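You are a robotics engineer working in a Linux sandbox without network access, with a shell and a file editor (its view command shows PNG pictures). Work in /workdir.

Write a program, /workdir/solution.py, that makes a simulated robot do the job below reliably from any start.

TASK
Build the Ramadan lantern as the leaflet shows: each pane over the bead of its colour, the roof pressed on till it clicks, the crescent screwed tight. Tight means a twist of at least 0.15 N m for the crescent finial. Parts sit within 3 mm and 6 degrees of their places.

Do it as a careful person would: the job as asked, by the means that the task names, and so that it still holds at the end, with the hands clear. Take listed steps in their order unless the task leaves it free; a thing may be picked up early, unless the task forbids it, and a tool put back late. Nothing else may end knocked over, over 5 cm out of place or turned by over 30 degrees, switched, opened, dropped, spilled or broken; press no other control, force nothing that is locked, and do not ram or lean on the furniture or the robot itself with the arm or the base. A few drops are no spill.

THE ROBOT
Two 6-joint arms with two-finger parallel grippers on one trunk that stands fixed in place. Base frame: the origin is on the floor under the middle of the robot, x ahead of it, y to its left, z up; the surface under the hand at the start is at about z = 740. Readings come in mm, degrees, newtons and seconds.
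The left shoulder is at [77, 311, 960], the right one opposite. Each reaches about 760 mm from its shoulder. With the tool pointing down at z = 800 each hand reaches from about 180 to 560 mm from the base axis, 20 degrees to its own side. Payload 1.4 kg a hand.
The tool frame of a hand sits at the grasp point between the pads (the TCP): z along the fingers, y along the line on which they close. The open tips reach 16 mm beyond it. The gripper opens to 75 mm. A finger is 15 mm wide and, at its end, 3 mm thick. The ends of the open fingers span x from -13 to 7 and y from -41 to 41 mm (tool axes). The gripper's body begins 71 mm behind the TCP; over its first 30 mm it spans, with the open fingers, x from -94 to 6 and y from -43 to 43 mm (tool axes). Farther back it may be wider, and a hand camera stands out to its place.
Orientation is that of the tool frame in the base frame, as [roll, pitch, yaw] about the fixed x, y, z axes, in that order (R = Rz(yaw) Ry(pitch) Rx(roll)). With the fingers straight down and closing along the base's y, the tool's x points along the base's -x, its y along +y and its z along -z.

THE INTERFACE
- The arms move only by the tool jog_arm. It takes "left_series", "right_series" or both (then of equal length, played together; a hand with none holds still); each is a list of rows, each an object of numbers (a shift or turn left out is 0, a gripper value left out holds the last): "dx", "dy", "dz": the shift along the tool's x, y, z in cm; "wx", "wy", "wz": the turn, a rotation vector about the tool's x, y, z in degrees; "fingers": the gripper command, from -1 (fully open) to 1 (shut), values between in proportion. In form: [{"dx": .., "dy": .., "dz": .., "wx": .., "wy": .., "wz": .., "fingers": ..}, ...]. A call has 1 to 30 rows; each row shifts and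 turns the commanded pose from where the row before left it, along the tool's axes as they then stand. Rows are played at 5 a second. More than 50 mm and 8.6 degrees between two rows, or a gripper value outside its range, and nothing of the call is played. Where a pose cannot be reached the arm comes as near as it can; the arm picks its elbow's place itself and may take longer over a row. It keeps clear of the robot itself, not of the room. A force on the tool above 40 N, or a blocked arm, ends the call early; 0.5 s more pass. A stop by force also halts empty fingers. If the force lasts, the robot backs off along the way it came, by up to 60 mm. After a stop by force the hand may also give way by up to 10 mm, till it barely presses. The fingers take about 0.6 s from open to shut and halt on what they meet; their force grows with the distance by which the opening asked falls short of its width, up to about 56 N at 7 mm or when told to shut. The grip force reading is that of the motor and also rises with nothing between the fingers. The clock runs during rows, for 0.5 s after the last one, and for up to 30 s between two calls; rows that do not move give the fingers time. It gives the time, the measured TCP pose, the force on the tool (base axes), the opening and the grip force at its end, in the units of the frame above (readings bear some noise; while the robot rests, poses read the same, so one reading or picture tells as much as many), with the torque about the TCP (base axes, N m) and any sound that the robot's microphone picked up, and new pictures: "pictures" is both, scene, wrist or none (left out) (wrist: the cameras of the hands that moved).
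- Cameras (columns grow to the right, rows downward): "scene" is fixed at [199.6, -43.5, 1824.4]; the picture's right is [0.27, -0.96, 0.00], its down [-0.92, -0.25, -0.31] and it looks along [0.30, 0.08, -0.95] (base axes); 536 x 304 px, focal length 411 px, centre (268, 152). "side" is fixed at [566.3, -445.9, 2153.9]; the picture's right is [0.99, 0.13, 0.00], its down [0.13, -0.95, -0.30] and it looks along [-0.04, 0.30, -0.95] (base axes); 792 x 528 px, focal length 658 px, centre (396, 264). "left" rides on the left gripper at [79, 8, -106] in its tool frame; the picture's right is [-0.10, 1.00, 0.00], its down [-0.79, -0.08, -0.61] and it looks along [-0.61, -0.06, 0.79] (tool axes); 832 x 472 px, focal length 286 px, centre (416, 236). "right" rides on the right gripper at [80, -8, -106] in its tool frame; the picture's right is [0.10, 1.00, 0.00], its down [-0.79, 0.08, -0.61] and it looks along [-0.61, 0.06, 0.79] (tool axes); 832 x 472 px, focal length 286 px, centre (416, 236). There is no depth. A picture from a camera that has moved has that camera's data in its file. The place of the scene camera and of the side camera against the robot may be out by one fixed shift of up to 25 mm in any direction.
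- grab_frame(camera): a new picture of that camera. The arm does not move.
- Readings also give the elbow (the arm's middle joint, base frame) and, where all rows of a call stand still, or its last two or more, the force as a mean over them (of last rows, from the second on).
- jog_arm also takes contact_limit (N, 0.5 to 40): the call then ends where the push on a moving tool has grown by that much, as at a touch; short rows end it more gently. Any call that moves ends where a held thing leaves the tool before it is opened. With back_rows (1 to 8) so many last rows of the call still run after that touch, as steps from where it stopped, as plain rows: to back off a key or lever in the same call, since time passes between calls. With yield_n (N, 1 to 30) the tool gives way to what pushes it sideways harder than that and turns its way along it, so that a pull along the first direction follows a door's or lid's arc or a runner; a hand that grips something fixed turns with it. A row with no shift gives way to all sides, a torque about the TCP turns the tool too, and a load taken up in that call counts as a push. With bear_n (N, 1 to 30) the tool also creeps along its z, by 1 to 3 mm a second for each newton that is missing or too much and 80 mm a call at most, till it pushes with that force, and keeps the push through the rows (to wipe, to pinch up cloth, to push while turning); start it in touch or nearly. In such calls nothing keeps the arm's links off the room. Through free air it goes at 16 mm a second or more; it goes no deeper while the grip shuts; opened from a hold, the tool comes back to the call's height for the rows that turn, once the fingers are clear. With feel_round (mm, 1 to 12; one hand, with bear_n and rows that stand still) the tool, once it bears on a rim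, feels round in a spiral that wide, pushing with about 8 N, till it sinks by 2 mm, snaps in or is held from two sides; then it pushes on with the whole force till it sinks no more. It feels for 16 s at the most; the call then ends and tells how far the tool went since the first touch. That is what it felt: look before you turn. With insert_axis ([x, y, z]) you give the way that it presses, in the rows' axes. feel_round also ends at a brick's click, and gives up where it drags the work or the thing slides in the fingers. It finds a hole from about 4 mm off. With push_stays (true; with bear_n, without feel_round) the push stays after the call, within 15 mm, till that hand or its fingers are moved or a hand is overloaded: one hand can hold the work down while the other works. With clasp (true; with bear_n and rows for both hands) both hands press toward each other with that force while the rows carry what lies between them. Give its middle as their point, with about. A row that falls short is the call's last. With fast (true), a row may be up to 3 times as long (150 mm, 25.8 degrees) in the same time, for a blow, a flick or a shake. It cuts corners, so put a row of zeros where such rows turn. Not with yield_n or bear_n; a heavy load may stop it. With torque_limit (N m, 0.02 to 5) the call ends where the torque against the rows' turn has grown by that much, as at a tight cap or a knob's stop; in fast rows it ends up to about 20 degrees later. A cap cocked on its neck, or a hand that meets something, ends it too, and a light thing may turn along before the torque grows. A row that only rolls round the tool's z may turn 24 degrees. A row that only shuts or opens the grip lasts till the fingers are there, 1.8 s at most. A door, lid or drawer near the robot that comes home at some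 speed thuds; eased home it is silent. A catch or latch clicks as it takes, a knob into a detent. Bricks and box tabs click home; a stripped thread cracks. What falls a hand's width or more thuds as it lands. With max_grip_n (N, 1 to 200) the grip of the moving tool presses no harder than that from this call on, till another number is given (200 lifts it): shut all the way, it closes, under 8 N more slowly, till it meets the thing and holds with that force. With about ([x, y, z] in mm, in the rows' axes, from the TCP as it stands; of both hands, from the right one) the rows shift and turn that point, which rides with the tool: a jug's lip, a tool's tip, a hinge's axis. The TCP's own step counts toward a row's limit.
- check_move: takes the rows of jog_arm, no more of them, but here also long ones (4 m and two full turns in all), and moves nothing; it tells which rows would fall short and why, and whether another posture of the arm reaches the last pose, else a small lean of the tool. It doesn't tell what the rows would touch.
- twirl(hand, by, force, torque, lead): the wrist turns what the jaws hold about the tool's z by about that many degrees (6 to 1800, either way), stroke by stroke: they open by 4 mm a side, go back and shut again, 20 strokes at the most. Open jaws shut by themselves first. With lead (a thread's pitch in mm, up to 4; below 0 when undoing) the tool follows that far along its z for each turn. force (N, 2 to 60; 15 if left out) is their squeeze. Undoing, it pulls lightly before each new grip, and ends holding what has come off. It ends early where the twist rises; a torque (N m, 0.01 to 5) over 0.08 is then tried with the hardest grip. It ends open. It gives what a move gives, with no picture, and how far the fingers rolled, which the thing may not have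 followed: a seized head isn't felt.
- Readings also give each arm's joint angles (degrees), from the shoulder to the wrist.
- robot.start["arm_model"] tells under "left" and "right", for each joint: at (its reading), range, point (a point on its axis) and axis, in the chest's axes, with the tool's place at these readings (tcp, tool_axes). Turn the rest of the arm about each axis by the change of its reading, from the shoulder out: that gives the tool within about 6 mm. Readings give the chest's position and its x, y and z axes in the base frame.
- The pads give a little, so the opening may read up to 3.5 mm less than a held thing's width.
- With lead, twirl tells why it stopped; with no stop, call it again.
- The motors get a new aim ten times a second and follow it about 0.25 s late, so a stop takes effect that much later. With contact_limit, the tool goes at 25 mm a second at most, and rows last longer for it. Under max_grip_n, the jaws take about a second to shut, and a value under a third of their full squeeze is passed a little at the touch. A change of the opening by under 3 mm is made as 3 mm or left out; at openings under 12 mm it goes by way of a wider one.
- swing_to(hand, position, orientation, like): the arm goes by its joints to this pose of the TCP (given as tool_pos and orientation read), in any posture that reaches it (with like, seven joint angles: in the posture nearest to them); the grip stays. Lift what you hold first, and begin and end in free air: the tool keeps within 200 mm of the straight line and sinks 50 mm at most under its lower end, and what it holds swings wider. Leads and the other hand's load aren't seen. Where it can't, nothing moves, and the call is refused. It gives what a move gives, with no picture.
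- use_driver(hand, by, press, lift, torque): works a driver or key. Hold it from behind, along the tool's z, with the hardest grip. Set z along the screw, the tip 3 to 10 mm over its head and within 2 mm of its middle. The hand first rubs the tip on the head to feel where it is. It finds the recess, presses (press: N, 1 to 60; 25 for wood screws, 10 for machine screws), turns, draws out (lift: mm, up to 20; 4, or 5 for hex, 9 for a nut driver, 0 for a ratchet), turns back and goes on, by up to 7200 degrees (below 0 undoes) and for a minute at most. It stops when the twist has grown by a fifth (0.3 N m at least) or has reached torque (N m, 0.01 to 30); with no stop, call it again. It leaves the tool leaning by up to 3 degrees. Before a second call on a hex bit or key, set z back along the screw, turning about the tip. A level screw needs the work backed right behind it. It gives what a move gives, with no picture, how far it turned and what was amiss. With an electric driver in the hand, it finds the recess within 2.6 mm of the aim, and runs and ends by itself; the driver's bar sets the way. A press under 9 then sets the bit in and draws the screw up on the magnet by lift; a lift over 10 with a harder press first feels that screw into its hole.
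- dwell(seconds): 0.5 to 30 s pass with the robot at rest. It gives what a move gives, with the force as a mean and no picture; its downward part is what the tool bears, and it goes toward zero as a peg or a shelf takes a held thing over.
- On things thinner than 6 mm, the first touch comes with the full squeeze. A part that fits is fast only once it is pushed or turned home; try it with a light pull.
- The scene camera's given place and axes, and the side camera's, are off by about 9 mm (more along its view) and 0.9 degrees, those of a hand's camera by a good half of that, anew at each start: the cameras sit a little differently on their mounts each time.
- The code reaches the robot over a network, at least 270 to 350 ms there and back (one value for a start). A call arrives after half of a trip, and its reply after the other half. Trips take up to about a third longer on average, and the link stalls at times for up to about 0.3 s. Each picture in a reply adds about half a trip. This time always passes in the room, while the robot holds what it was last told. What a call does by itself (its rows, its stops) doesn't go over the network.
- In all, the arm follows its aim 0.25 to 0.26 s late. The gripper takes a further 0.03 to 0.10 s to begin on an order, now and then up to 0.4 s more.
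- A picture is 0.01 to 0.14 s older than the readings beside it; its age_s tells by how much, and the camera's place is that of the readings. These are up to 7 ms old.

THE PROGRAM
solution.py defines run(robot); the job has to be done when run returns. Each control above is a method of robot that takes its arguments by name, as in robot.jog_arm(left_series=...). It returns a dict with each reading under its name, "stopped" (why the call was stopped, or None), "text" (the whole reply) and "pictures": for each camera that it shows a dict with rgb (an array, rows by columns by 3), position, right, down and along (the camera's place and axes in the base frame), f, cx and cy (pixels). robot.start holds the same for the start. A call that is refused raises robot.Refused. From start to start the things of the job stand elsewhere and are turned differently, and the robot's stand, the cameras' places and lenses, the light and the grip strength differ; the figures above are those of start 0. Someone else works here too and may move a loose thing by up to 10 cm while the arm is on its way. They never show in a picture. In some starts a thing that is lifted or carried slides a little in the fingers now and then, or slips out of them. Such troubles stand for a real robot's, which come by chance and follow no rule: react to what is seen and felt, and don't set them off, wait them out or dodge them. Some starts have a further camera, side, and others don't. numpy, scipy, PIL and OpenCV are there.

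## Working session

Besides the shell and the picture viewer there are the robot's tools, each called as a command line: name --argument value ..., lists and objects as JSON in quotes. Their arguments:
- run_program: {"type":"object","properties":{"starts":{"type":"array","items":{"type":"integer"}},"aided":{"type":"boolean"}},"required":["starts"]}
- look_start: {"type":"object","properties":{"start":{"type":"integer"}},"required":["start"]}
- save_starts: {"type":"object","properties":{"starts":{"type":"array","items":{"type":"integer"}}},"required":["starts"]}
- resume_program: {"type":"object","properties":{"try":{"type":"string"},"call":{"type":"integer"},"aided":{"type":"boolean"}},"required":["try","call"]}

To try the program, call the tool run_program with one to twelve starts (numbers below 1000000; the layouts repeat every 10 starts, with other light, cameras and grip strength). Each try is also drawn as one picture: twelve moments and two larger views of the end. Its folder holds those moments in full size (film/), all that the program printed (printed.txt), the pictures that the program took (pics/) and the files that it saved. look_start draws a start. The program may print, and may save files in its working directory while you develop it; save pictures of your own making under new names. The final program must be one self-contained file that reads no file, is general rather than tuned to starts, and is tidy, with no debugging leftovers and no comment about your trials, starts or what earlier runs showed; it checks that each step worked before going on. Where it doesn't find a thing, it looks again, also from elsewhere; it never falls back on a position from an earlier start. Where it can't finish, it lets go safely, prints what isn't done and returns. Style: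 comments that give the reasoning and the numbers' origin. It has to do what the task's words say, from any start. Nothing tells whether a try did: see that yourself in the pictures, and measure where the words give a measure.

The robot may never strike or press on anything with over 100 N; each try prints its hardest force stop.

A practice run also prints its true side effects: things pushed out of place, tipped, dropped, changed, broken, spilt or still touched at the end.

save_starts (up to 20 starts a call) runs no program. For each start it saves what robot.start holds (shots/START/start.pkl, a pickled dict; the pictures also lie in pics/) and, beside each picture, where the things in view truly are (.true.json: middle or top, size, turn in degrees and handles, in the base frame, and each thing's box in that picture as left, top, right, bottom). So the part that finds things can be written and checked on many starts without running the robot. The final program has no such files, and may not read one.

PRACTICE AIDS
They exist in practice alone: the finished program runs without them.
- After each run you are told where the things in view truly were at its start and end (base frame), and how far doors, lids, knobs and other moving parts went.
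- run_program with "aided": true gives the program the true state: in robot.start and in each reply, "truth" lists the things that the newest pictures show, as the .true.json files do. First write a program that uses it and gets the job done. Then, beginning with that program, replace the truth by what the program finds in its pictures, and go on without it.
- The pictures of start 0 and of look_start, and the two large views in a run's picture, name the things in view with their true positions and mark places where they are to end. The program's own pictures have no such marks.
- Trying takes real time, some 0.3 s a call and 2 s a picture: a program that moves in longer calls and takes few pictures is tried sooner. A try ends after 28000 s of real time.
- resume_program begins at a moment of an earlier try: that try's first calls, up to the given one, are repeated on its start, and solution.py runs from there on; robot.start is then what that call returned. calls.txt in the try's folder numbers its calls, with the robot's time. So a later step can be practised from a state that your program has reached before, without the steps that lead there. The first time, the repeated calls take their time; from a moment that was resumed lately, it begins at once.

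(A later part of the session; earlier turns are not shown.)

run_program --starts '[110,111,112,113,114,115,116,117,118,119]' --aided true

```text
start 110: the program ran to its end; ended at 135 s after 261 calls; force stops 0; side effects: none; picture: runs/021_start110/film.png
truly, at the start (base frame, mm): lantern frame middle [550.0, 26.0, 804.0], turned -114.0 degrees; tall wax candle middle [460.0, 317.0, 795.0], turned -82.0 degrees; red pane middle [524.0, 326.0, 803.0], turned -82.0 degrees; green pane middle [513.0, 402.0, 803.0], turned -82.0 degrees; blue pane middle [535.0, 251.0, 803.0], turned -82.0 degrees; red pane middle [585.0, 412.0, 803.0], turned -82.0 degrees; green pane middle [607.0, 262.0, 803.0], turned -82.0 degrees; blue pane middle [596.0, 337.0, 803.0], turned -82.0 degrees; copper dome middle [562.0, -397.0, 773.0], turned 117.0 degrees; lantern roof middle [512.0, -251.0, 808.0], turned -111.0 degrees; crescent finial middle [427.0, -448.0, 749.0], turned 22.0 degrees; roof board middle [493.0, -281.0, 746.0], turned -77.0 degrees; pane board middle [529.0, 327.0, 756.0], turned -82.0 degrees
truly, at the end (base frame, mm): lantern frame middle [550.0, 26.0, 804.0], turned -114.0 degrees; tall wax candle middle [460.0, 317.0, 795.0], turned -82.0 degrees; red pane middle [524.0, 326.0, 803.0], turned -82.0 degrees; green pane middle [513.0, 402.0, 803.0], turned -82.0 degrees; blue pane middle [535.0, 251.0, 803.0], turned -82.0 degrees; red pane middle [585.0, 412.0, 803.0], turned -82.0 degrees; green pane middle [607.0, 262.0, 803.0], turned -82.0 degrees; blue pane middle [596.0, 337.0, 803.0], turned -82.0 degrees; copper dome middle [562.0, -397.0, 773.0], turned 117.0 degrees; lantern roof middle [512.0, -251.0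, 808.0], turned -111.0 degrees; crescent finial middle [427.0, -448.0, 749.0], turned 22.0 degrees; roof board middle [493.0, -281.0, 746.0], turned -77.0 degrees; pane board middle [529.0, 327.0, 756.0], turned -82.0 degrees

start 111: the program ran to its end; ended at 117 s after 261 calls; force stops 0; side effects: none; picture: runs/021_start111/film.png
truly, at the start (base frame, mm): lantern frame middle [557.0, 27.0, 804.0], turned 81.0 degrees; tall wax candle middle [405.0, 374.0, 795.0], turned -91.0 degrees; red pane middle [470.0, 373.0, 803.0], turned -91.0 degrees; green pane middle [471.0, 449.0, 803.0], turned -91.0 degrees; blue pane middle [469.0, 297.0, 803.0], turned -91.0 degrees; red pane middle [544.0, 448.0, 803.0], turned -91.0 degrees; green pane middle [542.0, 296.0, 803.0], turned -91.0 degrees; blue pane middle [543.0, 372.0, 803.0], turned -91.0 degrees; copper dome middle [504.0, -382.0, 768.0], turned 42.0 degrees; lantern roof middle [492.0, -185.0, 808.0], turned -87.0 degrees; crescent finial middle [432.0, -379.0, 756.0], turned 8.0 degrees; pane board middle [475.0, 373.0, 756.0], turned -91.0 degrees; roof board middle [495.0, -237.0, 746.0], turned -87.0 degrees
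truly, at the end (base frame, mm): lantern frame middle [557.0, 27.0, 804.0], turned 81.0 degrees; tall wax candle middle [405.0, 374.0, 795.0], turned -91.0 degrees; red pane middle [470.0, 373.0, 803.0], turned -91.0 degrees; green pane middle [471.0, 449.0, 803.0], turned -91.0 degrees; blue pane middle [469.0, 297.0, 803.0], turned -91.0 degrees; red pane middle [544.0, 448.0, 803.0], turned -91.0 degrees; green pane middle [542.0, 296.0, 803.0], turned -91.0 degrees; blue pane middle [543.0, 372.0, 803.0], turned -91.0 degrees; copper dome middle [504.0, -382.0, 768.0], turned 42.0 degrees; lantern roof middle [492.0, -185.0, 808.0], turned -87.0 degrees; crescent finial middle [432.0, -379.0, 756.0], turned 8.0 degrees; pane board middle [475.0, 373.0, 756.0], turned -91.0 degrees; roof board middle [495.0, -237.0, 746.0], turned -87.0 degrees

start 112: the program ran to its end; ended at 29 s after 11 calls; force stops 0; side effects: none; picture: runs/021_start112/film.png
truly, at the start (base frame, mm): lantern frame middle [526.0, -15.0, 804.0], turned 114.0 degrees; tall wax candle middle [459.0, 323.0, 795.0], turned -84.0 degrees; red pane middle [524.0, 330.0, 803.0], turned -84.0 degrees; green pane middle [516.0, 406.0, 803.0], turned -84.0 degrees; blue pane middle [531.0, 255.0, 803.0], turned -84.0 degrees; red pane middle [588.0, 413.0, 803.0], turned -84.0 degrees; green pane middle [604.0, 262.0, 803.0], turned -84.0 degrees; blue pane middle [596.0, 338.0, 803.0], turned -84.0 degrees; copper dome middle [436.0, -422.0, 768.0], turned -24.0 degrees; lantern roof middle [486.0, -247.0, 808.0], turned 139.0 degrees; crescent finial middle [510.0, -383.0, 761.0], turned -16.0 degrees; roof board middle [535.0, -300.0, 746.0], turned -90.0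 degrees; pane board middle [529.0, 331.0, 756.0], turned -84.0 degrees
truly, at the end (base frame, mm): lantern frame middle [526.0, -15.0, 804.0], turned 114.0 degrees; tall wax candle middle [459.0, 323.0, 795.0], turned -84.0 degrees; red pane middle [524.0, 330.0, 803.0], turned -84.0 degrees; green pane middle [516.0, 406.0, 803.0], turned -84.0 degrees; blue pane middle [531.0, 255.0, 803.0], turned -84.0 degrees; red pane middle [588.0, 413.0, 803.0], turned -84.0 degrees; green pane middle [604.0, 262.0, 803.0], turned -84.0 degrees; blue pane middle [596.0, 338.0, 803.0], turned -84.0 degrees; copper dome middle [436.0, -422.0, 768.0], turned -24.0 degrees; lantern roof middle [486.0, -247.0, 808.0], turned 139.0 degrees; crescent finial middle [510.0, -383.0, 761.0], turned -16.0 degrees; pane board middle [529.0, 331.0, 756.0], turned -84.0 degrees; roof board middle [535.0, -300.0, 746.0], turned -90.0 degrees

start 113: the program ran to its end; ended at 29 s after 11 calls; force stops 0; side effects: none; picture: runs/021_start113/film.png
truly, at the start (base frame, mm): lantern frame middle [564.0, -31.0, 804.0], turned -11.0 degrees; tall wax candle middle [406.0, 275.0, 795.0], turned -80.0 degrees; red pane middle [470.0, 286.0, 803.0], turned -80.0 degrees; green pane middle [457.0, 361.0, 803.0], turned -80.0 degrees; blue pane middle [483.0, 212.0, 803.0], turned -80.0 degrees; red pane middle [529.0, 374.0, 803.0], turned -80.0 degrees; green pane middle [555.0, 224.0, 803.0], turned -80.0 degrees; blue pane middle [542.0, 299.0, 803.0], turned -80.0 degrees; copper dome middle [515.0, -321.0, 773.0], turned -173.0 degrees; lantern roof middle [401.0, -477.0, 803.0], turned -64.0 degrees; crescent finial middle [378.0, -323.0, 753.0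], turned 56.0 degrees; pane board middle [475.0, 287.0, 756.0], turned -80.0 degrees; roof board middle [485.0, -346.0, 746.0], turned -84.0 degrees
truly, at the end (base frame, mm): lantern frame middle [564.0, -31.0, 804.0], turned -11.0 degrees; tall wax candle middle [406.0, 275.0, 795.0], turned -80.0 degrees; red pane middle [470.0, 286.0, 803.0], turned -80.0 degrees; green pane middle [457.0, 361.0, 803.0], turned -80.0 degrees; blue pane middle [483.0, 212.0, 803.0], turned -80.0 degrees; red pane middle [529.0, 374.0, 803.0], turned -80.0 degrees; green pane middle [555.0, 224.0, 803.0], turned -80.0 degrees; blue pane middle [542.0, 299.0, 803.0], turned -80.0 degrees; copper dome middle [515.0, -321.0, 773.0], turned -173.0 degrees; lantern roof middle [401.0, -477.0, 803.0], turned -64.0 degrees; crescent finial middle [378.0, -323.0, 753.0], turned 56.0 degrees; pane board middle [475.0, 287.0, 756.0], turned -80.0 degrees; roof board middle [485.0, -346.0, 746.0], turned -84.0 degrees

start 114: the program ran to its end; ended at 28 s after 11 calls; force stops 0; side effects: none; picture: runs/021_start114/film.png
truly, at the start (base frame, mm): lantern frame middle [516.0, -16.0, 804.0], turned 88.0 degrees; tall wax candle middle [412.0, 324.0, 795.0], turned -85.0 degrees; red pane middle [477.0, 330.0, 803.0], turned -85.0 degrees; green pane middle [470.0, 406.0, 803.0], turned -85.0 degrees; blue pane middle [483.0, 254.0, 803.0], turned -85.0 degrees; red pane middle [543.0, 412.0, 803.0], turned -85.0 degrees; green pane middle [556.0, 261.0, 803.0], turned -85.0 degrees; blue pane middle [549.0, 336.0, 803.0], turned -85.0 degrees; copper dome middle [518.0, -421.0, 773.0], turned -132.0 degrees; lantern roof middle [396.0, -270.0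, 808.0], turned -59.0 degrees; crescent finial middle [384.0, -438.0, 749.0], turned -109.0 degrees; pane board middle [482.0, 331.0, 756.0], turned -85.0 degrees; roof board middle [485.0, -300.0, 746.0], turned -90.0 degrees
truly, at the end (base frame, mm): lantern frame middle [516.0, -16.0, 804.0], turned 88.0 degrees; tall wax candle middle [412.0, 324.0, 795.0], turned -85.0 degrees; red pane middle [477.0, 330.0, 803.0], turned -85.0 degrees; green pane middle [470.0, 406.0, 803.0], turned -85.0 degrees; blue pane middle [483.0, 254.0, 803.0], turned -85.0 degrees; red pane middle [543.0, 412.0, 803.0], turned -85.0 degrees; green pane middle [556.0, 261.0, 803.0], turned -85.0 degrees; blue pane middle [549.0, 336.0, 803.0], turned -85.0 degrees; copper dome middle [518.0, -421.0, 773.0], turned -132.0 degrees; lantern roof middle [396.0, -270.0, 808.0], turned -59.0 degrees; crescent finial middle [384.0, -438.0, 749.0], turned -109.0 degrees; pane board middle [482.0, 331.0, 756.0], turned -85.0 degrees; roof board middle [485.0, -300.0, 746.0], turned -90.0 degrees

start 115: the program ran to its end; ended at 28 s after 11 calls; force stops 0; side effects: none; picture: runs/021_start115/film.png
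truly, at the start (base frame, mm): lantern frame middle [521.0, -134.0, 804.0], turned -140.0 degrees; tall wax candle middle [452.0, 175.0, 795.0], turned -91.0 degrees; red pane middle [517.0, 174.0, 803.0], turned -91.0 degrees; green pane middle [518.0, 250.0, 803.0], turned -91.0 degrees; blue pane middle [516.0, 98.0, 803.0], turned -91.0 degrees; red pane middle [591.0, 249.0, 803.0], turned -91.0 degrees; green pane middle [589.0, 97.0, 803.0], turned -91.0 degrees; blue pane middle [590.0, 173.0, 803.0], turned -91.0 degrees; copper dome middle [596.0, -596.0, 768.0], turned 47.0 degrees; lantern roof middle [465.0, -392.0, 808.0], turned 127.0 degrees; crescent finial middle [426.0, -553.0, 749.0], turned -10.0 degrees; roof board middle [535.0, -450.0, 746.0], turned -90.0 degrees; pane board middle [522.0, 174.0, 756.0], turned -91.0 degrees
truly, at the end (base frame, mm): lantern frame middle [521.0, -134.0, 804.0], turned -140.0 degrees; tall wax candle middle [452.0, 175.0, 795.0], turned -91.0 degrees; red pane middle [517.0, 174.0, 803.0], turned -91.0 degrees; green pane middle [518.0, 250.0, 803.0], turned -91.0 degrees; blue pane middle [516.0, 98.0, 803.0], turned -91.0 degrees; red pane middle [591.0, 249.0, 803.0], turned -91.0 degrees; green pane middle [589.0, 97.0, 803.0], turned -91.0 degrees; blue pane middle [590.0, 173.0, 803.0], turned -91.0 degrees; copper dome middle [596.0, -596.0, 768.0], turned 47.0 degrees; lantern roof middle [465.0, -392.0, 808.0], turned 127.0 degrees; crescent finial middle [426.0, -553.0, 749.0], turned -10.0 degrees; roof board middle [535.0, -450.0, 746.0], turned -90.0 degrees; pane board middle [522.0, 174.0, 756.0], turned -91.0 degrees

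start 116: the program ran to its end; ended at 29 s after 11 calls; force stops 0; side effects: none; picture: runs/021_start116/film.png
truly, at the start (base frame, mm): lantern frame middle [557.0, 13.0, 804.0], turned -72.0 degrees; tall wax candle middle [408.0, 305.0, 795.0], turned -94.0 degrees; red pane middle [473.0, 300.0, 803.0], turned -94.0 degrees; green pane middle [479.0, 376.0, 803.0], turned -94.0 degrees; blue pane middle [467.0, 224.0, 803.0], turned -94.0 degrees; red pane middle [552.0, 370.0, 803.0], turned -94.0 degrees; green pane middle [540.0, 218.0, 803.0], turned -94.0 degrees; blue pane middle [546.0, 294.0, 803.0], turned -94.0 degrees; copper dome middle [530.0, -418.0, 773.0], turned -118.0 degrees; lantern roof middle [393.0, -300.0, 807.0], turned -121.0 degrees; crescent finial middle [415.0, -485.0, 753.0], turned -129.0 degrees; pane board middle [478.0, 299.0, 756.0], turned -94.0 degrees; roof board middle [489.0, -359.0, 746.0], turned -97.0 degrees
truly, at the end (base frame, mm): lantern frame middle [557.0, 13.0, 804.0], turned -72.0 degrees; tall wax candle middle [408.0, 305.0, 795.0], turned -94.0 degrees; red pane middle [473.0, 300.0, 803.0], turned -94.0 degrees; green pane middle [479.0, 376.0, 803.0], turned -94.0 degrees; blue pane middle [467.0, 224.0, 803.0], turned -94.0 degrees; red pane middle [552.0, 370.0, 803.0], turned -94.0 degrees; green pane middle [540.0, 218.0, 803.0], turned -94.0 degrees; blue pane middle [546.0, 294.0, 803.0], turned -94.0 degrees; copper dome middle [530.0, -418.0, 773.0], turned -118.0 degrees; lantern roof middle [393.0, -300.0, 807.0], turned -121.0 degrees; crescent finial middle [415.0, -485.0, 753.0], turned -129.0 degrees; pane board middle [478.0, 299.0, 756.0], turned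 -94.0 degrees; roof board middle [489.0, -359.0, 746.0], turned -97.0 degrees

start 117: the program ran to its end; ended at 28 s after 11 calls; force stops 0; side effects: none; picture: runs/021_start117/film.png
truly, at the start (base frame, mm): lantern frame middle [420.0, -155.0, 804.0], turned 116.0 degrees; tall wax candle middle [412.0, 203.0, 795.0], turned -86.0 degrees; red pane middle [477.0, 208.0, 803.0], turned -86.0 degrees; green pane middle [472.0, 284.0, 803.0], turned -86.0 degrees; blue pane middle [483.0, 132.0, 803.0], turned -86.0 degrees; red pane middle [545.0, 289.0, 803.0], turned -86.0 degrees; green pane middle [555.0, 137.0, 803.0], turned -86.0 degrees; blue pane middle [550.0, 213.0, 803.0], turned -86.0 degrees; copper dome middle [504.0, -575.0, 773.0], turned 171.0 degrees; lantern roof middle [505.0, -422.0, 808.0], turned -101.0 degrees; crescent finial middle [410.0, -515.0, 761.0], turned -166.0 degrees; pane board middle [482.0, 208.0, 756.0], turned -86.0 degrees; roof board middle [496.0, -473.0, 746.0], turned -101.0 degrees
truly, at the end (base frame, mm): lantern frame middle [420.0, -155.0, 804.0], turned 116.0 degrees; tall wax candle middle [412.0, 203.0, 795.0], turned -86.0 degrees; red pane middle [477.0, 208.0, 803.0], turned -86.0 degrees; green pane middle [472.0, 284.0, 803.0], turned -86.0 degrees; blue pane middle [483.0, 132.0, 803.0], turned -86.0 degrees; red pane middle [545.0, 289.0, 803.0], turned -86.0 degrees; green pane middle [555.0, 137.0, 803.0], turned -86.0 degrees; blue pane middle [550.0, 213.0, 803.0], turned -86.0 degrees; copper dome middle [504.0, -575.0, 773.0], turned 171.0 degrees; lantern roof middle [505.0, -422.0, 808.0], turned -101.0 degrees; crescent finial middle [410.0, -515.0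, 761.0], turned -166.0 degrees; roof board middle [496.0, -473.0, 746.0], turned -101.0 degrees; pane board middle [482.0, 208.0, 756.0], turned -86.0 degrees

start 118: the program ran to its end; ended at 29 s after 11 calls; force stops 0; side effects: none; picture: runs/021_start118/film.png
truly, at the start (base frame, mm): lantern frame middle [464.0, -145.0, 804.0], turned 147.0 degrees; tall wax candle middle [406.0, 188.0, 795.0], turned -85.0 degrees; red pane middle [471.0, 194.0, 803.0], turned -85.0 degrees; green pane middle [464.0, 269.0, 803.0], turned -85.0 degrees; blue pane middle [478.0, 118.0, 803.0], turned -85.0 degrees; red pane middle [537.0, 276.0, 803.0], turned -85.0 degrees; green pane middle [550.0, 124.0, 803.0], turned -85.0 degrees; blue pane middle [544.0, 200.0, 803.0], turned -85.0 degrees; copper dome middle [549.0, -572.0, 773.0], turned 25.0 degrees; lantern roof middle [436.0, -395.0, 808.0], turned 145.0 degrees; crescent finial middle [576.0, -412.0, 753.0], turned -105.0 degrees; pane board middle [476.0, 194.0, 756.0], turned -85.0 degrees; roof board middle [482.0, -452.0, 746.0], turned -95.0 degrees
truly, at the end (base frame, mm): lantern frame middle [464.0, -145.0, 804.0], turned 147.0 degrees; tall wax candle middle [406.0, 188.0, 795.0], turned -85.0 degrees; red pane middle [471.0, 194.0, 803.0], turned -85.0 degrees; green pane middle [464.0, 269.0, 803.0], turned -85.0 degrees; blue pane middle [478.0, 118.0, 803.0], turned -85.0 degrees; red pane middle [537.0, 276.0, 803.0], turned -85.0 degrees; green pane middle [550.0, 124.0, 803.0], turned -85.0 degrees; blue pane middle [544.0, 200.0, 803.0], turned -85.0 degrees; copper dome middle [549.0, -572.0, 773.0], turned 25.0 degrees; lantern roof middle [436.0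, -395.0, 808.0], turned 145.0 degrees; crescent finial middle [576.0, -412.0, 753.0], turned -105.0 degrees; roof board middle [482.0, -452.0, 746.0], turned -95.0 degrees; pane board middle [476.0, 194.0, 756.0], turned -85.0 degrees

start 119: the program ran to its end; ended at 29 s after 11 calls; force stops 0; side effects: none; picture: runs/021_start119/film.png
truly, at the start (base frame, mm): lantern frame middle [527.0, -68.0, 804.0], turned 47.0 degrees; tall wax candle middle [411.0, 290.0, 795.0], turned -81.0 degrees; red pane middle [476.0, 300.0, 803.0], turned -81.0 degrees; green pane middle [464.0, 375.0, 803.0], turned -81.0 degrees; blue pane middle [488.0, 225.0, 803.0], turned -81.0 degrees; red pane middle [536.0, 387.0, 803.0], turned -81.0 degrees; green pane middle [560.0, 237.0, 803.0], turned -81.0 degrees; blue pane middle [548.0, 312.0, 803.0], turned -81.0 degrees; copper dome middle [508.0, -488.0, 768.0], turned 89.0 degrees; lantern roof middle [517.0, -289.0, 808.0], turned -174.0 degrees; crescent finial middle [408.0, -404.0, 757.0], turned -56.0 degrees; pane board middle [481.0, 301.0, 756.0], turned -81.0 degrees; roof board middle [501.0, -339.0, 746.0], turned -94.0 degrees
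truly, at the end (base frame, mm): lantern frame middle [527.0, -68.0, 804.0], turned 47.0 degrees; tall wax candle middle [411.0, 290.0, 795.0], turned -81.0 degrees; red pane middle [476.0, 300.0, 803.0], turned -81.0 degrees; green pane middle [464.0, 375.0, 803.0], turned -81.0 degrees; blue pane middle [488.0, 225.0, 803.0], turned -81.0 degrees; red pane middle [536.0, 387.0, 803.0], turned -81.0 degrees; green pane middle [560.0, 237.0, 803.0], turned -81.0 degrees; blue pane middle [548.0, 312.0, 803.0], turned -81.0 degrees; copper dome middle [508.0, -488.0, 768.0], turned 89.0 degrees; lantern roof middle [517.0, -289.0, 808.0], turned -174.0 degrees; crescent finial middle [408.0, -404.0, 757.0], turned -56.0 degrees; pane board middle [481.0, 301.0, 756.0], turned -81.0 degrees; roof board middle [501.0, -339.0, 746.0], turned -94.0 degrees
```

```bash
cd /workdir/dev && ls -la . src && cat build.sh && cat src/a_geometry.py src/b_shapes.py
```

```text
.:
total 164
drwxr-xr-x 3 agent agent 4096 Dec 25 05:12 .
drwxr-xr-x 8 agent agent 4096 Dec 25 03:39 ..
-rw-r--r-- 1 agent agent 1624 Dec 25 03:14 Troof.pkl
-rw-r--r-- 1 agent agent 2459 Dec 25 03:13 Ts.pkl
-rw-r--r-- 1 agent agent 2459 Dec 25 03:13 Ts2.pkl
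-rw-r--r-- 1 agent agent 2953 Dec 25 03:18 base.py
-rwxr-xr-x 1 agent agent  412 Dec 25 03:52 build.sh
-rw-r--r-- 1 agent agent  984 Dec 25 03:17 cal1.py
-rw-r--r-- 1 agent agent  782 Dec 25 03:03 crop.py
-rw-r--r-- 1 agent agent 1105 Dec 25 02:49 ex1.py
-rw-r--r-- 1 agent agent 1377 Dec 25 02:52 ex2.py
-rw-r--r-- 1 agent agent  995 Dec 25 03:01 ex3.py
-rw-r--r-- 1 agent agent 1563 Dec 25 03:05 ex4.py
-rw-r--r-- 1 agent agent  779 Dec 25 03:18 ex5.py
-rw-r--r-- 1 agent agent  941 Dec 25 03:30 fin.pkl
-rw-r--r-- 1 agent agent  306 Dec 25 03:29 finger.pkl
-rw-r--r-- 1 agent agent  710 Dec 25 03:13 geo2.py
-rw-r--r-- 1 agent agent 1214 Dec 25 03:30 geo_dome.py
-rw-r--r-- 1 agent agent 1822 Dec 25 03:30 geo_fin.py
-rw-r--r-- 1 agent agent  888 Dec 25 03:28 geo_finger.py
-rw-r--r-- 1 agent agent 3303 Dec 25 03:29 geo_finger2.py
-rw-r--r-- 1 agent agent 2269 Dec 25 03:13 geo_frame.py
-rw-r--r-- 1 agent agent 2109 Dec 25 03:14 geo_roof.py
-rw-r--r-- 1 agent agent 1787 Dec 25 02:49 kin.py
-rw-r--r-- 1 agent agent  250 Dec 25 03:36 lib.py
-rw-r--r-- 1 agent agent  509 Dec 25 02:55 mont.py
-rw-r--r-- 1 agent agent 1097 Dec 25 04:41 ov.py
drwxr-xr-x 2 agent agent 4096 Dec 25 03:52 src
-rw-r--r-- 1 agent agent  978 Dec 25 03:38 t1.py
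-rw-r--r-- 1 agent agent 5460 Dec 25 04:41 tools.py
-rw-r--r-- 1 agent agent 6943 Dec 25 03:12 vis0.py
-rw-r--r-- 1 agent agent 2763 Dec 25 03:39 x_collect.py
-rw-r--r-- 1 agent agent 1942 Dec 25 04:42 x_five.py
-rw-r--r-- 1 agent agent  916 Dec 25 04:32 x_four.py
-rw-r--r-- 1 agent agent 4038 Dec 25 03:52 x_one.py
-rw-r--r-- 1 agent agent  559 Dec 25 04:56 x_six.py
-rw-r--r-- 1 agent agent 1495 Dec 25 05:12 x_survey.py
-rw-r--r-- 1 agent agent 1217 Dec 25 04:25 x_three.py
-rw-r--r-- 1 agent agent 1456 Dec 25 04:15 x_two.py

src:
total 60
drwxr-xr-x 2 agent agent  4096 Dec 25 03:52 .
drwxr-xr-x 3 agent agent  4096 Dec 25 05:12 ..
-rw-r--r-- 1 agent agent  2380 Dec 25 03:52 a_geometry.py
-rw-r--r-- 1 agent agent 10154 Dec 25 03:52 b_shapes.py
-rw-r--r-- 1 agent agent  9280 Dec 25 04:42 c_vision.py
-rw-r--r-- 1 agent agent 11976 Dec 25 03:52 d_arm.py
-rw-r--r-- 1 agent agent 10137 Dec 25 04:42 e_job.py
#!/bin/bash
# build.sh [script] : library + dev tools + script -> solution.py ; no argument: the clean program
cd /workdir/dev
if [ -z "$1" ]; then cat src/[a-e]_*.py > ../solution.py
else (cat src/[a-e]_*.py; echo; echo "import pickle,time,os,sys; np.set_printoptions(precision=2,suppress=True,linewidth=200)"; cat tools.py "$@") > ../solution.py; fi
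python -m py_compile ../solution.py && wc -l ../solution.py
"""Builds the Ramadan lantern in the leaflet's order: candle, panes, roof, dome, crescent.

The arms are soft and their readings are some degrees off, while the fits are a millimetre or two.
So every part is measured by fitting its edges to a wrist picture, both where it lies and again in
the fingers, and is then moved against the lantern as that same picture shows it.

Lengths are in mm, angles in degrees, forces in N. A pose is a 4 x 4 matrix in the base frame.
"""
import copy
import itertools
import math
from collections import namedtuple

import cv2
import numpy as np
from scipy.optimize import least_squares
from scipy.spatial import ConvexHull

TABLE = 740.0  # the top's height, from the task
UP, ZERO = np.array([0.0, 0.0, 1.0]), np.zeros(3)


class Failed(Exception):
    """A step did not work and cannot be put right where it was noticed."""


# ---------------------------------------------------------------- geometry

def norm(v):
    return float(np.linalg.norm(v))


def unit(v):
    return np.asarray(v, float) / norm(v)


def shift(*p):
    T = np.eye(4)
    T[:len(p), 3] = p
    return T


def turn(*rotation_vector):
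    T = np.eye(4)
    T[:3, :3] = cv2.Rodrigues(np.radians(np.array(rotation_vector, float)))[0]
    return T


def rx(a):
    return turn(a, 0, 0)


def ry(a):
    return turn(0, a, 0)


def rz(a):
    return turn(0, 0, a)


def axes(x, y, z, origin):
    return np.r_[np.c_[x, y, z, origin], [[0, 0, 0, 1.0]]]


def inverse(T):
    return axes(*T[:3, :3], -T[:3, :3].T @ T[:3, 3])


def apply(T, points):
    return np.asarray(points, float) @ T[:3, :3].T + T[:3, 3]


def step(x):
    """The pose for a shift and a rotation vector; the inverse of amounts()."""
    return shift(*x[:3]) @ turn(*x[3:])


def amounts(T):
    return np.r_[T[:3, 3], np.degrees(cv2.Rodrigues(T[:3, :3].copy())[0].ravel())]


def heading(v):
    return math.degrees(math.atan2(v[1], v[0]))


def angle(a, b):
    return math.degrees(math.acos(np.clip(unit(a) @ unit(b), -1, 1)))


def wrap(a, period=360):
    return (a + period / 2) % period - period / 2


def swing(a, b):
    """The least turn that takes direction a to direction b."""
    across = np.cross(a, b)
    return turn(*across * angle(a, b) / max(norm(across), 1e-9))


def about(point, T):
    """The turn T made about a point."""
    return shift(*point) @ T @ shift(*-np.asarray(point))


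# ---------------------------------------------------------------- shapes

class Shape:
    """A rigid thing: points along its edges, and the convex solids that can hide them."""

    def __init__(self, name, height):
        self.name = name
        self.middle = np.array([0, 0, height / 2])
        self.marks = np.zeros((0, 5, 3))
        self.limbs = np.zeros((0, 7))  # radius, height, slope and tone of a turned surface
        self.solids = []

    def mark(self, point, direction, facing=(ZERO, ZERO), tone=ZERO):
        """An edge point. It shows only from the side of both facing normals.

        tone, where it is known, is how the colour changes across the edge toward its right-hand side.
        """
        self.marks = np.r_[self.marks, [[point, unit(direction), tone, *facing]]]

    def line(self, a, b, count, T=np.eye(4)):
        a, b = apply(T, [a, b])
        for f in (np.arange(count) + 0.5) / count:
            self.mark(a + f * (b - a), b - a)

    def circle(self, radius, z, count, T=np.eye(4)):
        for a in np.arange(count) * 360 / count:
            self.mark(apply(T @ rz(a), [radius, 0, z]), (T @ rz(a))[:3, 1])

    def plate_edge(self, point, outward, half, tone=ZERO):
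        """A point on the outline of a plate in the x-z plane: its near corner, or the far one where the wall shows."""
        for face in (np.array([0, 1.0, 0]), np.array([0, -1.0, 0])):
            for wall in (1, -1):
                self.mark(point - wall * half * face, np.cross(outward, face), (face, wall * outward), tone)

    def solid(self, corners, T=np.eye(4)):
        planes = ConvexHull(apply(T, corners)).equations
        self.solids.append(planes[np.unique(planes.round(3), axis=0, return_index=True)[1]])

    def box(self, xs, ys, zs):
        self.solid([(x, y, z) for x in xs for y in ys for z in zs])

    def turned(self, profile, count, tone=ZERO):
        """A convex body of revolution from (radius, height) pairs; its outline depends on the eye."""
        for a, b in zip(np.array(profile, float), np.array(profile[1:], float)):
            along = [[*(a + f * (b - a)), *unit(b - a), *tone] for f in (np.arange(count) + 0.5) / count]
            self.limbs = np.r_[self.limbs, along]
        self.solid([apply(rz(a), [r, 0, z]) for a in range(0, 360, 20) for r, z in profile])

    def joined(self, other, T, edges):
        """This shape with another one fixed to it at T; a turned surface has to stand on the axis."""
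        s = copy.copy(self)
        s.solids = self.solids + [planes @ inverse(T) for planes in other.solids]
        if edges:
            marks = other.marks.copy()
            marks[:, 0], marks[:, [1, 3, 4]] = apply(T, marks[:, 0]), marks[:, [1, 3, 4]] @ T[:3, :3].T
            s.marks, s.limbs = np.r_[s.marks, marks], np.r_[s.limbs, other.limbs + [0, T[2, 3], 0, 0, 0, 0, 0]]
        return s

    def gaps(self, points):
        """About how far each point lies outside the solids."""
        return np.min([(points @ planes[:, :3].T + planes[:, 3]).max(1) for planes in self.solids], axis=0)

    def edges(self, eye):
        """Point, direction and tone of each edge point that faces an eye given in the thing's own axes."""
        facing = np.einsum('nkj,nj->nk', self.marks[:, 3:], eye - self.marks[:, 0]).min(1) >= 0
        found = [self.marks[facing, :3]]
        r, z, dr, dz = self.limbs.T[:4]
        grazing = (r + dr / dz * (eye[2] - z)) / max(norm(eye[:2]), 1e-6)
        r, z, dr, dz, tone, grazing = (v[abs(grazing) < 1] for v in (r, z, dr, dz, self.limbs[:, 4:], grazing))
        for side in (1, -1):
            a = math.atan2(eye[1], eye[0]) + side * np.arccos(grazing)
            c, s = np.cos(a), np.sin(a)
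            found.append(np.c_[r * c, r * s, z, dr * c, dr * s, dz, -side * tone].reshape(-1, 3, 3))
        return np.concatenate(found)

    def hides(self, eye, points, grow):
        """Which points lie behind the solids, these being grown by so much."""
        hidden = np.zeros(len(points), bool)
        for planes in self.solids:
            rate = (points - eye) @ planes[:, :3].T + 1e-9
            cross = (grow - planes[:, :3] @ eye - planes[:, 3]) / rate
            enter = np.where(rate < 0, cross, 0).max(1)
            hidden |= enter < np.minimum(np.where(rate > 0, cross, 1).min(1), 1)
        return hidden


# All sizes below were measured on the parts. Each part's origin is the middle of its underside.
# The six faces of the frame and of the roof look along y, turned by multiples of 60 degrees.
HEX = math.tan(math.pi / 6)  # half a side for each mm of apothem
FLOOR, POST_TOP, PANE_APOTHEM = 24.0, 128.0, 52.0
PANE_HEIGHT, CANDLE_HEIGHT, DOME_HEIGHT = 102.0, 86.0, 42.0
ROOF_STEP, STUD_TIP = 61.3, 112.0
# Changes of colour in View.tones (brightness, redness, yellowness): onto brass, onto wax, and from brass onto glass.
BRASS_TONE, WAX_TONE = unit([0, 0.25, 1]), unit([1, 0, -0.5])
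GLASS_TONES = {'red': unit([0, 1, -0.3]), 'green': unit([0, -1, -0.2]), 'blue': unit([0, -0.1, -1])}


def frame_shape():
    s = Shape('frame', POST_TOP)
    s.solid([apply(rz(60 * k), [a * HEX, a, z]) for k in range(6) for a, z in ((75, 0), (75, 6), (60, FLOOR))])
    for k in range(6):
        face = rz(60 * k)
        for a, z, count in ((75, 0, 14), (75, 6, 14), (60, FLOOR, 10)):
            s.line([-a * HEX, a, z], [a * HEX, a, z], count, face)
        s.line([75 * HEX, 75, 6], [60 * HEX, 60, FLOOR], 4, face)
        s.line([57 * HEX, 57, FLOOR], [57 * HEX, 57, POST_TOP], 14, face)
        for side in (1, -1):
            # A post holds a pane between two lips, whose tops slope inward to lead it in.
            for back, groove in ((57, 54.5), (47, 49.5)):
                lip = ((back, FLOOR), (back, POST_TOP), (0.8 * back + 0.2 * groove, POST_TOP),
                       (groove, POST_TOP - 6), (groove, FLOOR))
                s.solid([(side * x, a, z) for a, z in lip for x in (21, a * HEX)], face)
                s.line([side * 21, back, FLOOR], [side * 21, back, POST_TOP], 14, face)
                s.line([side * 21, back, POST_TOP], [side * back * HEX, back, POST_TOP], 4, face)
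            s.solid([(side * x, a, z) for a in (49.5, 54.5) for x, z in
                     ((26.5, FLOOR), (26.5, POST_TOP - 6), (a * HEX, FLOOR), (a * HEX, POST_TOP))], face)
    s.turned([(14.3, FLOOR), (14.3, 46)], 4)
    for radius, z in ((14.3, FLOOR), (14.3, 46), (12.4, 46)):
        s.circle(radius, z, 16)
    return s


def roof_shape():
    s = Shape('roof', STUD_TIP)
    s.solid([apply(rz(60 * k), [a * HEX, a, z]) for k in range(6) for a, z in ((61, 0), (61, 10.7), (23.2, 38.7))])
    for k in range(6):
        face = rz(60 * k)
        for z in (0, 10.7):
            s.line([-61 * HEX, 61, z], [61 * HEX, 61, z], 16, face)
        s.line([61 * HEX, 61, 0], [61 * HEX, 61, 10.7], 2, face)
        s.line([61 * HEX, 61, 10.7], [23.2 * HEX, 23.2, 38.7], 12, face)
        for a, z, row in ((50.7, 18.5, (-14, 0, 14)), (41.8, 25.1, (-7, 7)), (33.8, 31.1, (0,))):
            for x in row:
                s.circle(1.7, 0, 4, face @ shift(x, a, z) @ rx(-36.5))
    for radius, low, high in ((23.1, 38.7, 56), (19, 56, ROOF_STEP)):
        s.turned([(radius, low), (radius, high)], 4)
        s.circle(radius, high, 24)
    s.turned([(2.4, ROOF_STEP), (2.4, STUD_TIP - 1)], 14)
    return s


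def dome_shape():
    s = Shape('dome', DOME_HEIGHT)
    s.turned([(23.8, 0), (26.9, 5), (27.7, 13), (28, 20.4), (24.2, 28), (17.6, 35), (8.8, DOME_HEIGHT)], 4)
    for radius, z, count in ((23.8, 0, 36), (28, 20.4, 40), (3.5, DOME_HEIGHT, 14)):
        s.circle(radius, z, count)
    return s


def finial_shape():
    s = Shape('finial', 54)
    s.turned([(12.2, 0), (12.2, 15)], 8)
    s.turned([(12.2, 15), (6.7, 20)], 3)
    s.turned([(6.7, 20), (2.9, 25)], 3)
    s.circle(12.2, 0, 28)
    s.circle(12.2, 15, 28)
    # The crescent is a plate in the x-z plane, bounded by an outer and an inner arc.
    for radius, z, reach, outward in ((16, 39.6, 130, 1), (12.15, 44.3, 100, -1)):
        for a in np.radians(np.linspace(-reach, reach, 22)):
            ray = np.array([math.sin(a), 0, -math.cos(a)])
            s.plate_edge(radius * ray + z * UP, outward * ray, 1.6)
    return s


def pane_shape(colour, hidden=0.0):
    """A pane in its 3 mm brass rim; hidden is how much of its foot a rack covers."""
    s = Shape(colour + ' pane', PANE_HEIGHT)
    borders = [(np.array([x, 0, z]), unit([x, 0, 0])) for x in (-26, 26) for z in np.linspace(hidden + 6, 96, 18)]
    for z, outward in ((PANE_HEIGHT, UP), (0, -UP))[:1 if hidden else 2]:
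        borders += [(np.array([x, 0, z]), outward) for x in np.linspace(-20, 20, 14)]
    for point, outward in borders:
        s.plate_edge(point, outward, 2, BRASS_TONE)
        for face in (np.array([0, 1.0, 0]), np.array([0, -1.0, 0])):
            s.mark(point - 3 * outward + 1.7 * face, np.cross(outward, face), (face, ZERO), GLASS_TONES[colour])
    s.box((-26, 26), (-1.7, 1.7), (0, PANE_HEIGHT))
    return s


def candle_shape(hidden=0.0):
    s = Shape('candle', CANDLE_HEIGHT)
    s.turned([(10, hidden), (10, CANDLE_HEIGHT - 2)], 24, WAX_TONE)
    s.circle(10, CANDLE_HEIGHT - 2, 28)
    if not hidden:
        s.circle(10, 0, 24)
    return s


def hand_shape(width):
    """The fingers' outlines as the hand's own camera sees them, and what of the hand blocks its view."""
    s = Shape('hand', 0)
    outline = ((-37.3, 0, -30), (-7.6, 0, 14.2), (5.6, 0, 15), (5.6, 2.7, 15), (8.1, 5.9, -14.8), (9.8, 18.7, -50))
    for side in (1, -1):
        finger = np.diag([1.0, side, 1, 1]) @ shift(0, width / 2)
        for a, b, count in zip(outline, outline[1:], (14, 4, 2, 10, 12)):
            s.line(a, b, count, finger)
        s.solid([*outline, (-7.6, 2.7, 14.2), (-64, 0, -70), (11, 0, -70), (11, 22, -70)], finger)
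    s.box((-94, 12), (-60, 60), (-170, -64))
    return s


FRAME, ROOF, DOME, FINIAL = frame_shape(), roof_shape(), dome_shape(), finial_shape()
CANDLE, HELD_UP_CANDLE = candle_shape(), candle_shape(20)
PANES = {colour: pane_shape(colour) for colour in GLASS_TONES}
RACKED_PANES = {colour: pane_shape(colour, 20) for colour in GLASS_TONES}
```

```bash
cd /workdir/dev && cat src/c_vision.py
```

```text
# ---------------------------------------------------------------- vision

# score: the share of the expected edges that are there, 0 to 1; count: how many edge points were in view;
# info: the inverse covariance of the pose, for steps in the thing's own axes.
Fit = namedtuple('Fit', 'pose score count info')
NO_FIT = Fit(None, 0.0, 0, None)


class View:
    """One wrist picture, with the camera's pose and the things known to stand in the way."""

    def __init__(self, picture, camera):
        self.rgb = picture['rgb']
        self.f = picture['f']
        self.centre = np.array([picture['cx'], picture['cy']]) - 0.5
        self.camera = camera
        self.blockers = []  # (shape, pose)
        self.maps = {}
        # Logarithms make an edge as strong in shadow as in light; the offset keeps dark grain down.
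        # Brass on wood differs more in hue than in brightness, so two colour channels join in.
        r, g, b = np.moveaxis(np.log(cv2.GaussianBlur(self.rgb.astype(np.float32), (0, 0), 0.6) + 18), 2, 0)
        self.tones = np.dstack([(r + g + b) / 3, 1.4 * (r - g), 1.2 * ((r + g) / 2 - b)])

    def pixels(self, local):
        return local[..., :2] / local[..., 2:] * self.f + self.centre

    def shows(self, points, others=()):
        """Which base-frame points are in the picture with nothing known in front of them."""
        local = apply(inverse(self.camera), points)
        u = self.pixels(local)
        shown = (local[:, 2] > 15) & (u > 2).all(1) & (u < np.array(self.rgb.shape[1::-1]) - 3).all(1)
        for shape, T in (*self.blockers, *others):
            back = inverse(T)
            shown[shown] = ~shape.hides(apply(back, self.camera[:3, 3]), apply(back, points[shown]), 1.0)
        return shown

    def edges(self, shape, T, others=(), solid=True):
        """The visible edge points of a shape at pose T: own coordinates, pixels, pixel normals and tones."""
        seen = inverse(self.camera) @ T
        eye = inverse(seen)[:3, 3]
        marks = shape.edges(eye)
        marks = marks[self.shows(apply(T, marks[:, 0]), others)]
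        if solid:
            marks = marks[~shape.hides(eye, marks[:, 0], -0.25)]
        return (marks[:, 0], *self.project(seen, marks), marks[:, 2])

    def project(self, seen, marks):
        u = self.pixels(apply(seen, marks[:, 0]))
        run = self.pixels(apply(seen, marks[:, 0] + 0.1 * marks[:, 1])) - u
        return u, np.c_[-run[:, 1], run[:, 0]] / (np.linalg.norm(run, axis=1)[:, None] + 1e-9)

    def peaks(self, u, normals, tones, reach):
        """The four strongest edges along each normal: offsets in pixels and strengths from 0 to 1."""
        offsets = np.arange(-reach - 1, reach + 1.01, 0.5)
        across = u[:, None] + offsets[:, None] * normals[:, None]
        profile = 0
        for along in (-1.5, 0, 1.5):
            at = (across + along * normals[:, None, ::-1] * [1, -1]).astype(np.float32)
            profile = profile + cv2.remap(self.tones, at, None, cv2.INTER_CUBIC, borderMode=cv2.BORDER_REPLICATE) / 3
        change = profile[:, 2:] - profile[:, :-2]
        slope = np.where(tones.any(1)[:, None], np.einsum('nkj,nj->nk', change, tones), np.linalg.norm(change, axis=2))
        before, here, after = slope[:, :-2], slope[:, 1:-1], slope[:, 2:]
        tops = np.where((here > before) & (here >= after) & (here > 0), here, 0)
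        best = np.argsort(-tops, 1)[:, :4]
        tops, before, here, after = (np.take_along_axis(v, best, 1) for v in (tops, before, here, after))
        between = 0.25 * (before - after) / np.minimum(before - 2 * here + after, -1e-6)
        return offsets[2:-2][best] + between, tops ** 2 / (tops ** 2 + 0.07 ** 2)  # grain stays under 0.07

    def fit(self, shape, guess, spread=4.0, doubt=(10, 10, 10, 4, 4, 4), others=(), solid=True):
        """Pulls a shape onto the picture's edges, first from spread pixels away, then from ever nearer.

        doubt is how far the guess may be out, as a step in the thing's own axes.
        """
        T, prior = guess, np.diag(1 / np.array(doubt, float) ** 2)
        for sigma in np.geomspace(spread, 0.9, 2 + int(2.2 * math.log(spread))):
            points, u, normals, tones = self.edges(shape, T, others, solid)
            if len(points) < 12:
                return NO_FIT
            offsets, strengths = self.peaks(u, normals, tones, max(3, round(2.5 * sigma)))
            for _ in range(4):
                seen = inverse(self.camera) @ T
                local = apply(seen, points)
                gaps = offsets - ((self.pixels(local) - u) * normals).sum(1)[:, None]
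                pull = strengths * np.exp(-0.5 * (gaps / sigma) ** 2)
                total = pull.sum(1)
                error, weight = (pull * gaps).sum(1) / (total + 1e-9), total / (total + 0.2)
                rate = np.c_[normals, -(normals * local[:, :2]).sum(1) / local[:, 2]]
                rate = rate * (self.f / local[:, 2:]) @ seen[:3, :3]
                # Neighbouring points err together, so each counts for a quarter.
                jacobian = np.c_[rate, np.radians(np.cross(points, rate))] / (2 * sigma)
                info = jacobian.T @ (jacobian * weight[:, None])
                drive = jacobian.T @ (weight * error) / (2 * sigma) - prior @ amounts(inverse(guess) @ T)
                T = T @ step(np.linalg.solve(info + prior, drive))
        return Fit(T, float(np.minimum(pull.max(1) / 0.8, 1).mean()), len(points), info)

    def refit(self, shape, guess, doubt, others=(), good=0.8, tries=12):
        """Fits from the guess and, unless that is good, from poses scattered within the doubt about its middle."""
        best, dice = self.fit(shape, guess, 4, doubt, others), np.random.default_rng(0)
        for _ in range(tries):
            if best.score > good:
                break
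            start = guess @ about(shape.middle, step(dice.normal(0, 0.6, 6) * doubt))
            best = max(best, self.fit(shape, start, 8, doubt, others), key=lambda fit: fit.score)
        return best

    def edge_map(self, tone):
        """For 16 directions and at half size: how much more a pixel lies near such an edge than its surroundings."""
        if tone not in self.maps:
            smooth = cv2.GaussianBlur(self.tones, (0, 0), 0.8)
            gx, gy = (cv2.Sobel(smooth, cv2.CV_32F, *order) / 8 for order in ((1, 0), (0, 1)))
            maps = []
            for a in np.arange(16) * math.pi / 8:
                across, along = gx * math.cos(a) + gy * math.sin(a), gy * math.cos(a) - gx * math.sin(a)
                if any(tone):
                    slope = across @ np.float32(tone) - abs(along @ np.float32(tone))
                else:
                    slope = np.linalg.norm(across, axis=2) - np.linalg.norm(along, axis=2)
                slope = np.maximum(slope, 0) ** 2
                near = cv2.dilate(slope / (slope + 0.05 ** 2), np.ones((3, 3)))[::2, ::2]
                near = cv2.GaussianBlur(near, (0, 0), 0.8) - 0.8 * cv2.blur(near, (15, 15))
                maps.append(np.pad(near[1:-1, 1:-1], 1))
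            self.maps[tone] = np.array(maps)
        return self.maps[tone]

    def search(self, shape, stances, around, radius, keep=8):
        """Likely poses of a shape: each stance (a pose over the origin) is slid over the table near a point.

        A shape's outline is worked out once for each 60 mm square and then only shifted in the picture.
        """
        back, found = inverse(self.camera), []
        slides = np.mgrid[-30:30:2.5, -30:30:2.5].reshape(2, -1).T
        squares = 60.0 * np.arange(-round(radius / 60), round(radius / 60) + 1)
        for x, y in ((around[0] + x, around[1] + y) for x in squares for y in squares if math.hypot(x, y) < radius + 42):
            middle = apply(shift(x, y) @ stances[0], shape.middle)
            local = apply(back, middle + np.c_[slides, np.zeros(len(slides))])
            spots = self.pixels(local)
            if local[:, 2].min() < 40 or not ((spots > 0) & (spots < self.rgb.shape[1::-1])).all(1).any():
                continue
            moves = np.rint((spots - self.pixels(apply(back, middle))) / 2).astype(np.int32)
            for stance in stances:
                seen = back @ shift(x, y) @ stance
                eye = inverse(seen)[:3, 3]
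                marks = shape.edges(eye)
                marks = marks[::1 + len(marks) // 200]
                marks = marks[~shape.hides(eye, marks[:, 0], -0.25)]
                u, normals = self.project(seen, marks)
                bins = np.rint(np.arctan2(normals[:, 1], normals[:, 0]) * 8 / math.pi).astype(np.int32) % 16
                total = np.zeros(len(slides))
                for tone in set(map(tuple, marks[:, 2])):
                    maps, some = self.edge_map(tone), (marks[:, 2] == tone).all(1)
                    at = np.rint(u[some] / 2).astype(np.int32)
                    column, row = (np.clip(at[:, k, None] + moves[:, k], 0, maps.shape[2 - k] - 1) for k in (0, 1))
                    total += maps.ravel()[(bins[some, None] * maps.shape[1] + row) * maps.shape[2] + column].sum(0)
                found.append((total.max() / max(len(marks), 30), shift(*slides[total.argmax()] + (x, y)) @ stance))
        return [T for _, T in sorted(found, key=lambda entry: -entry[0])[:keep]]
```

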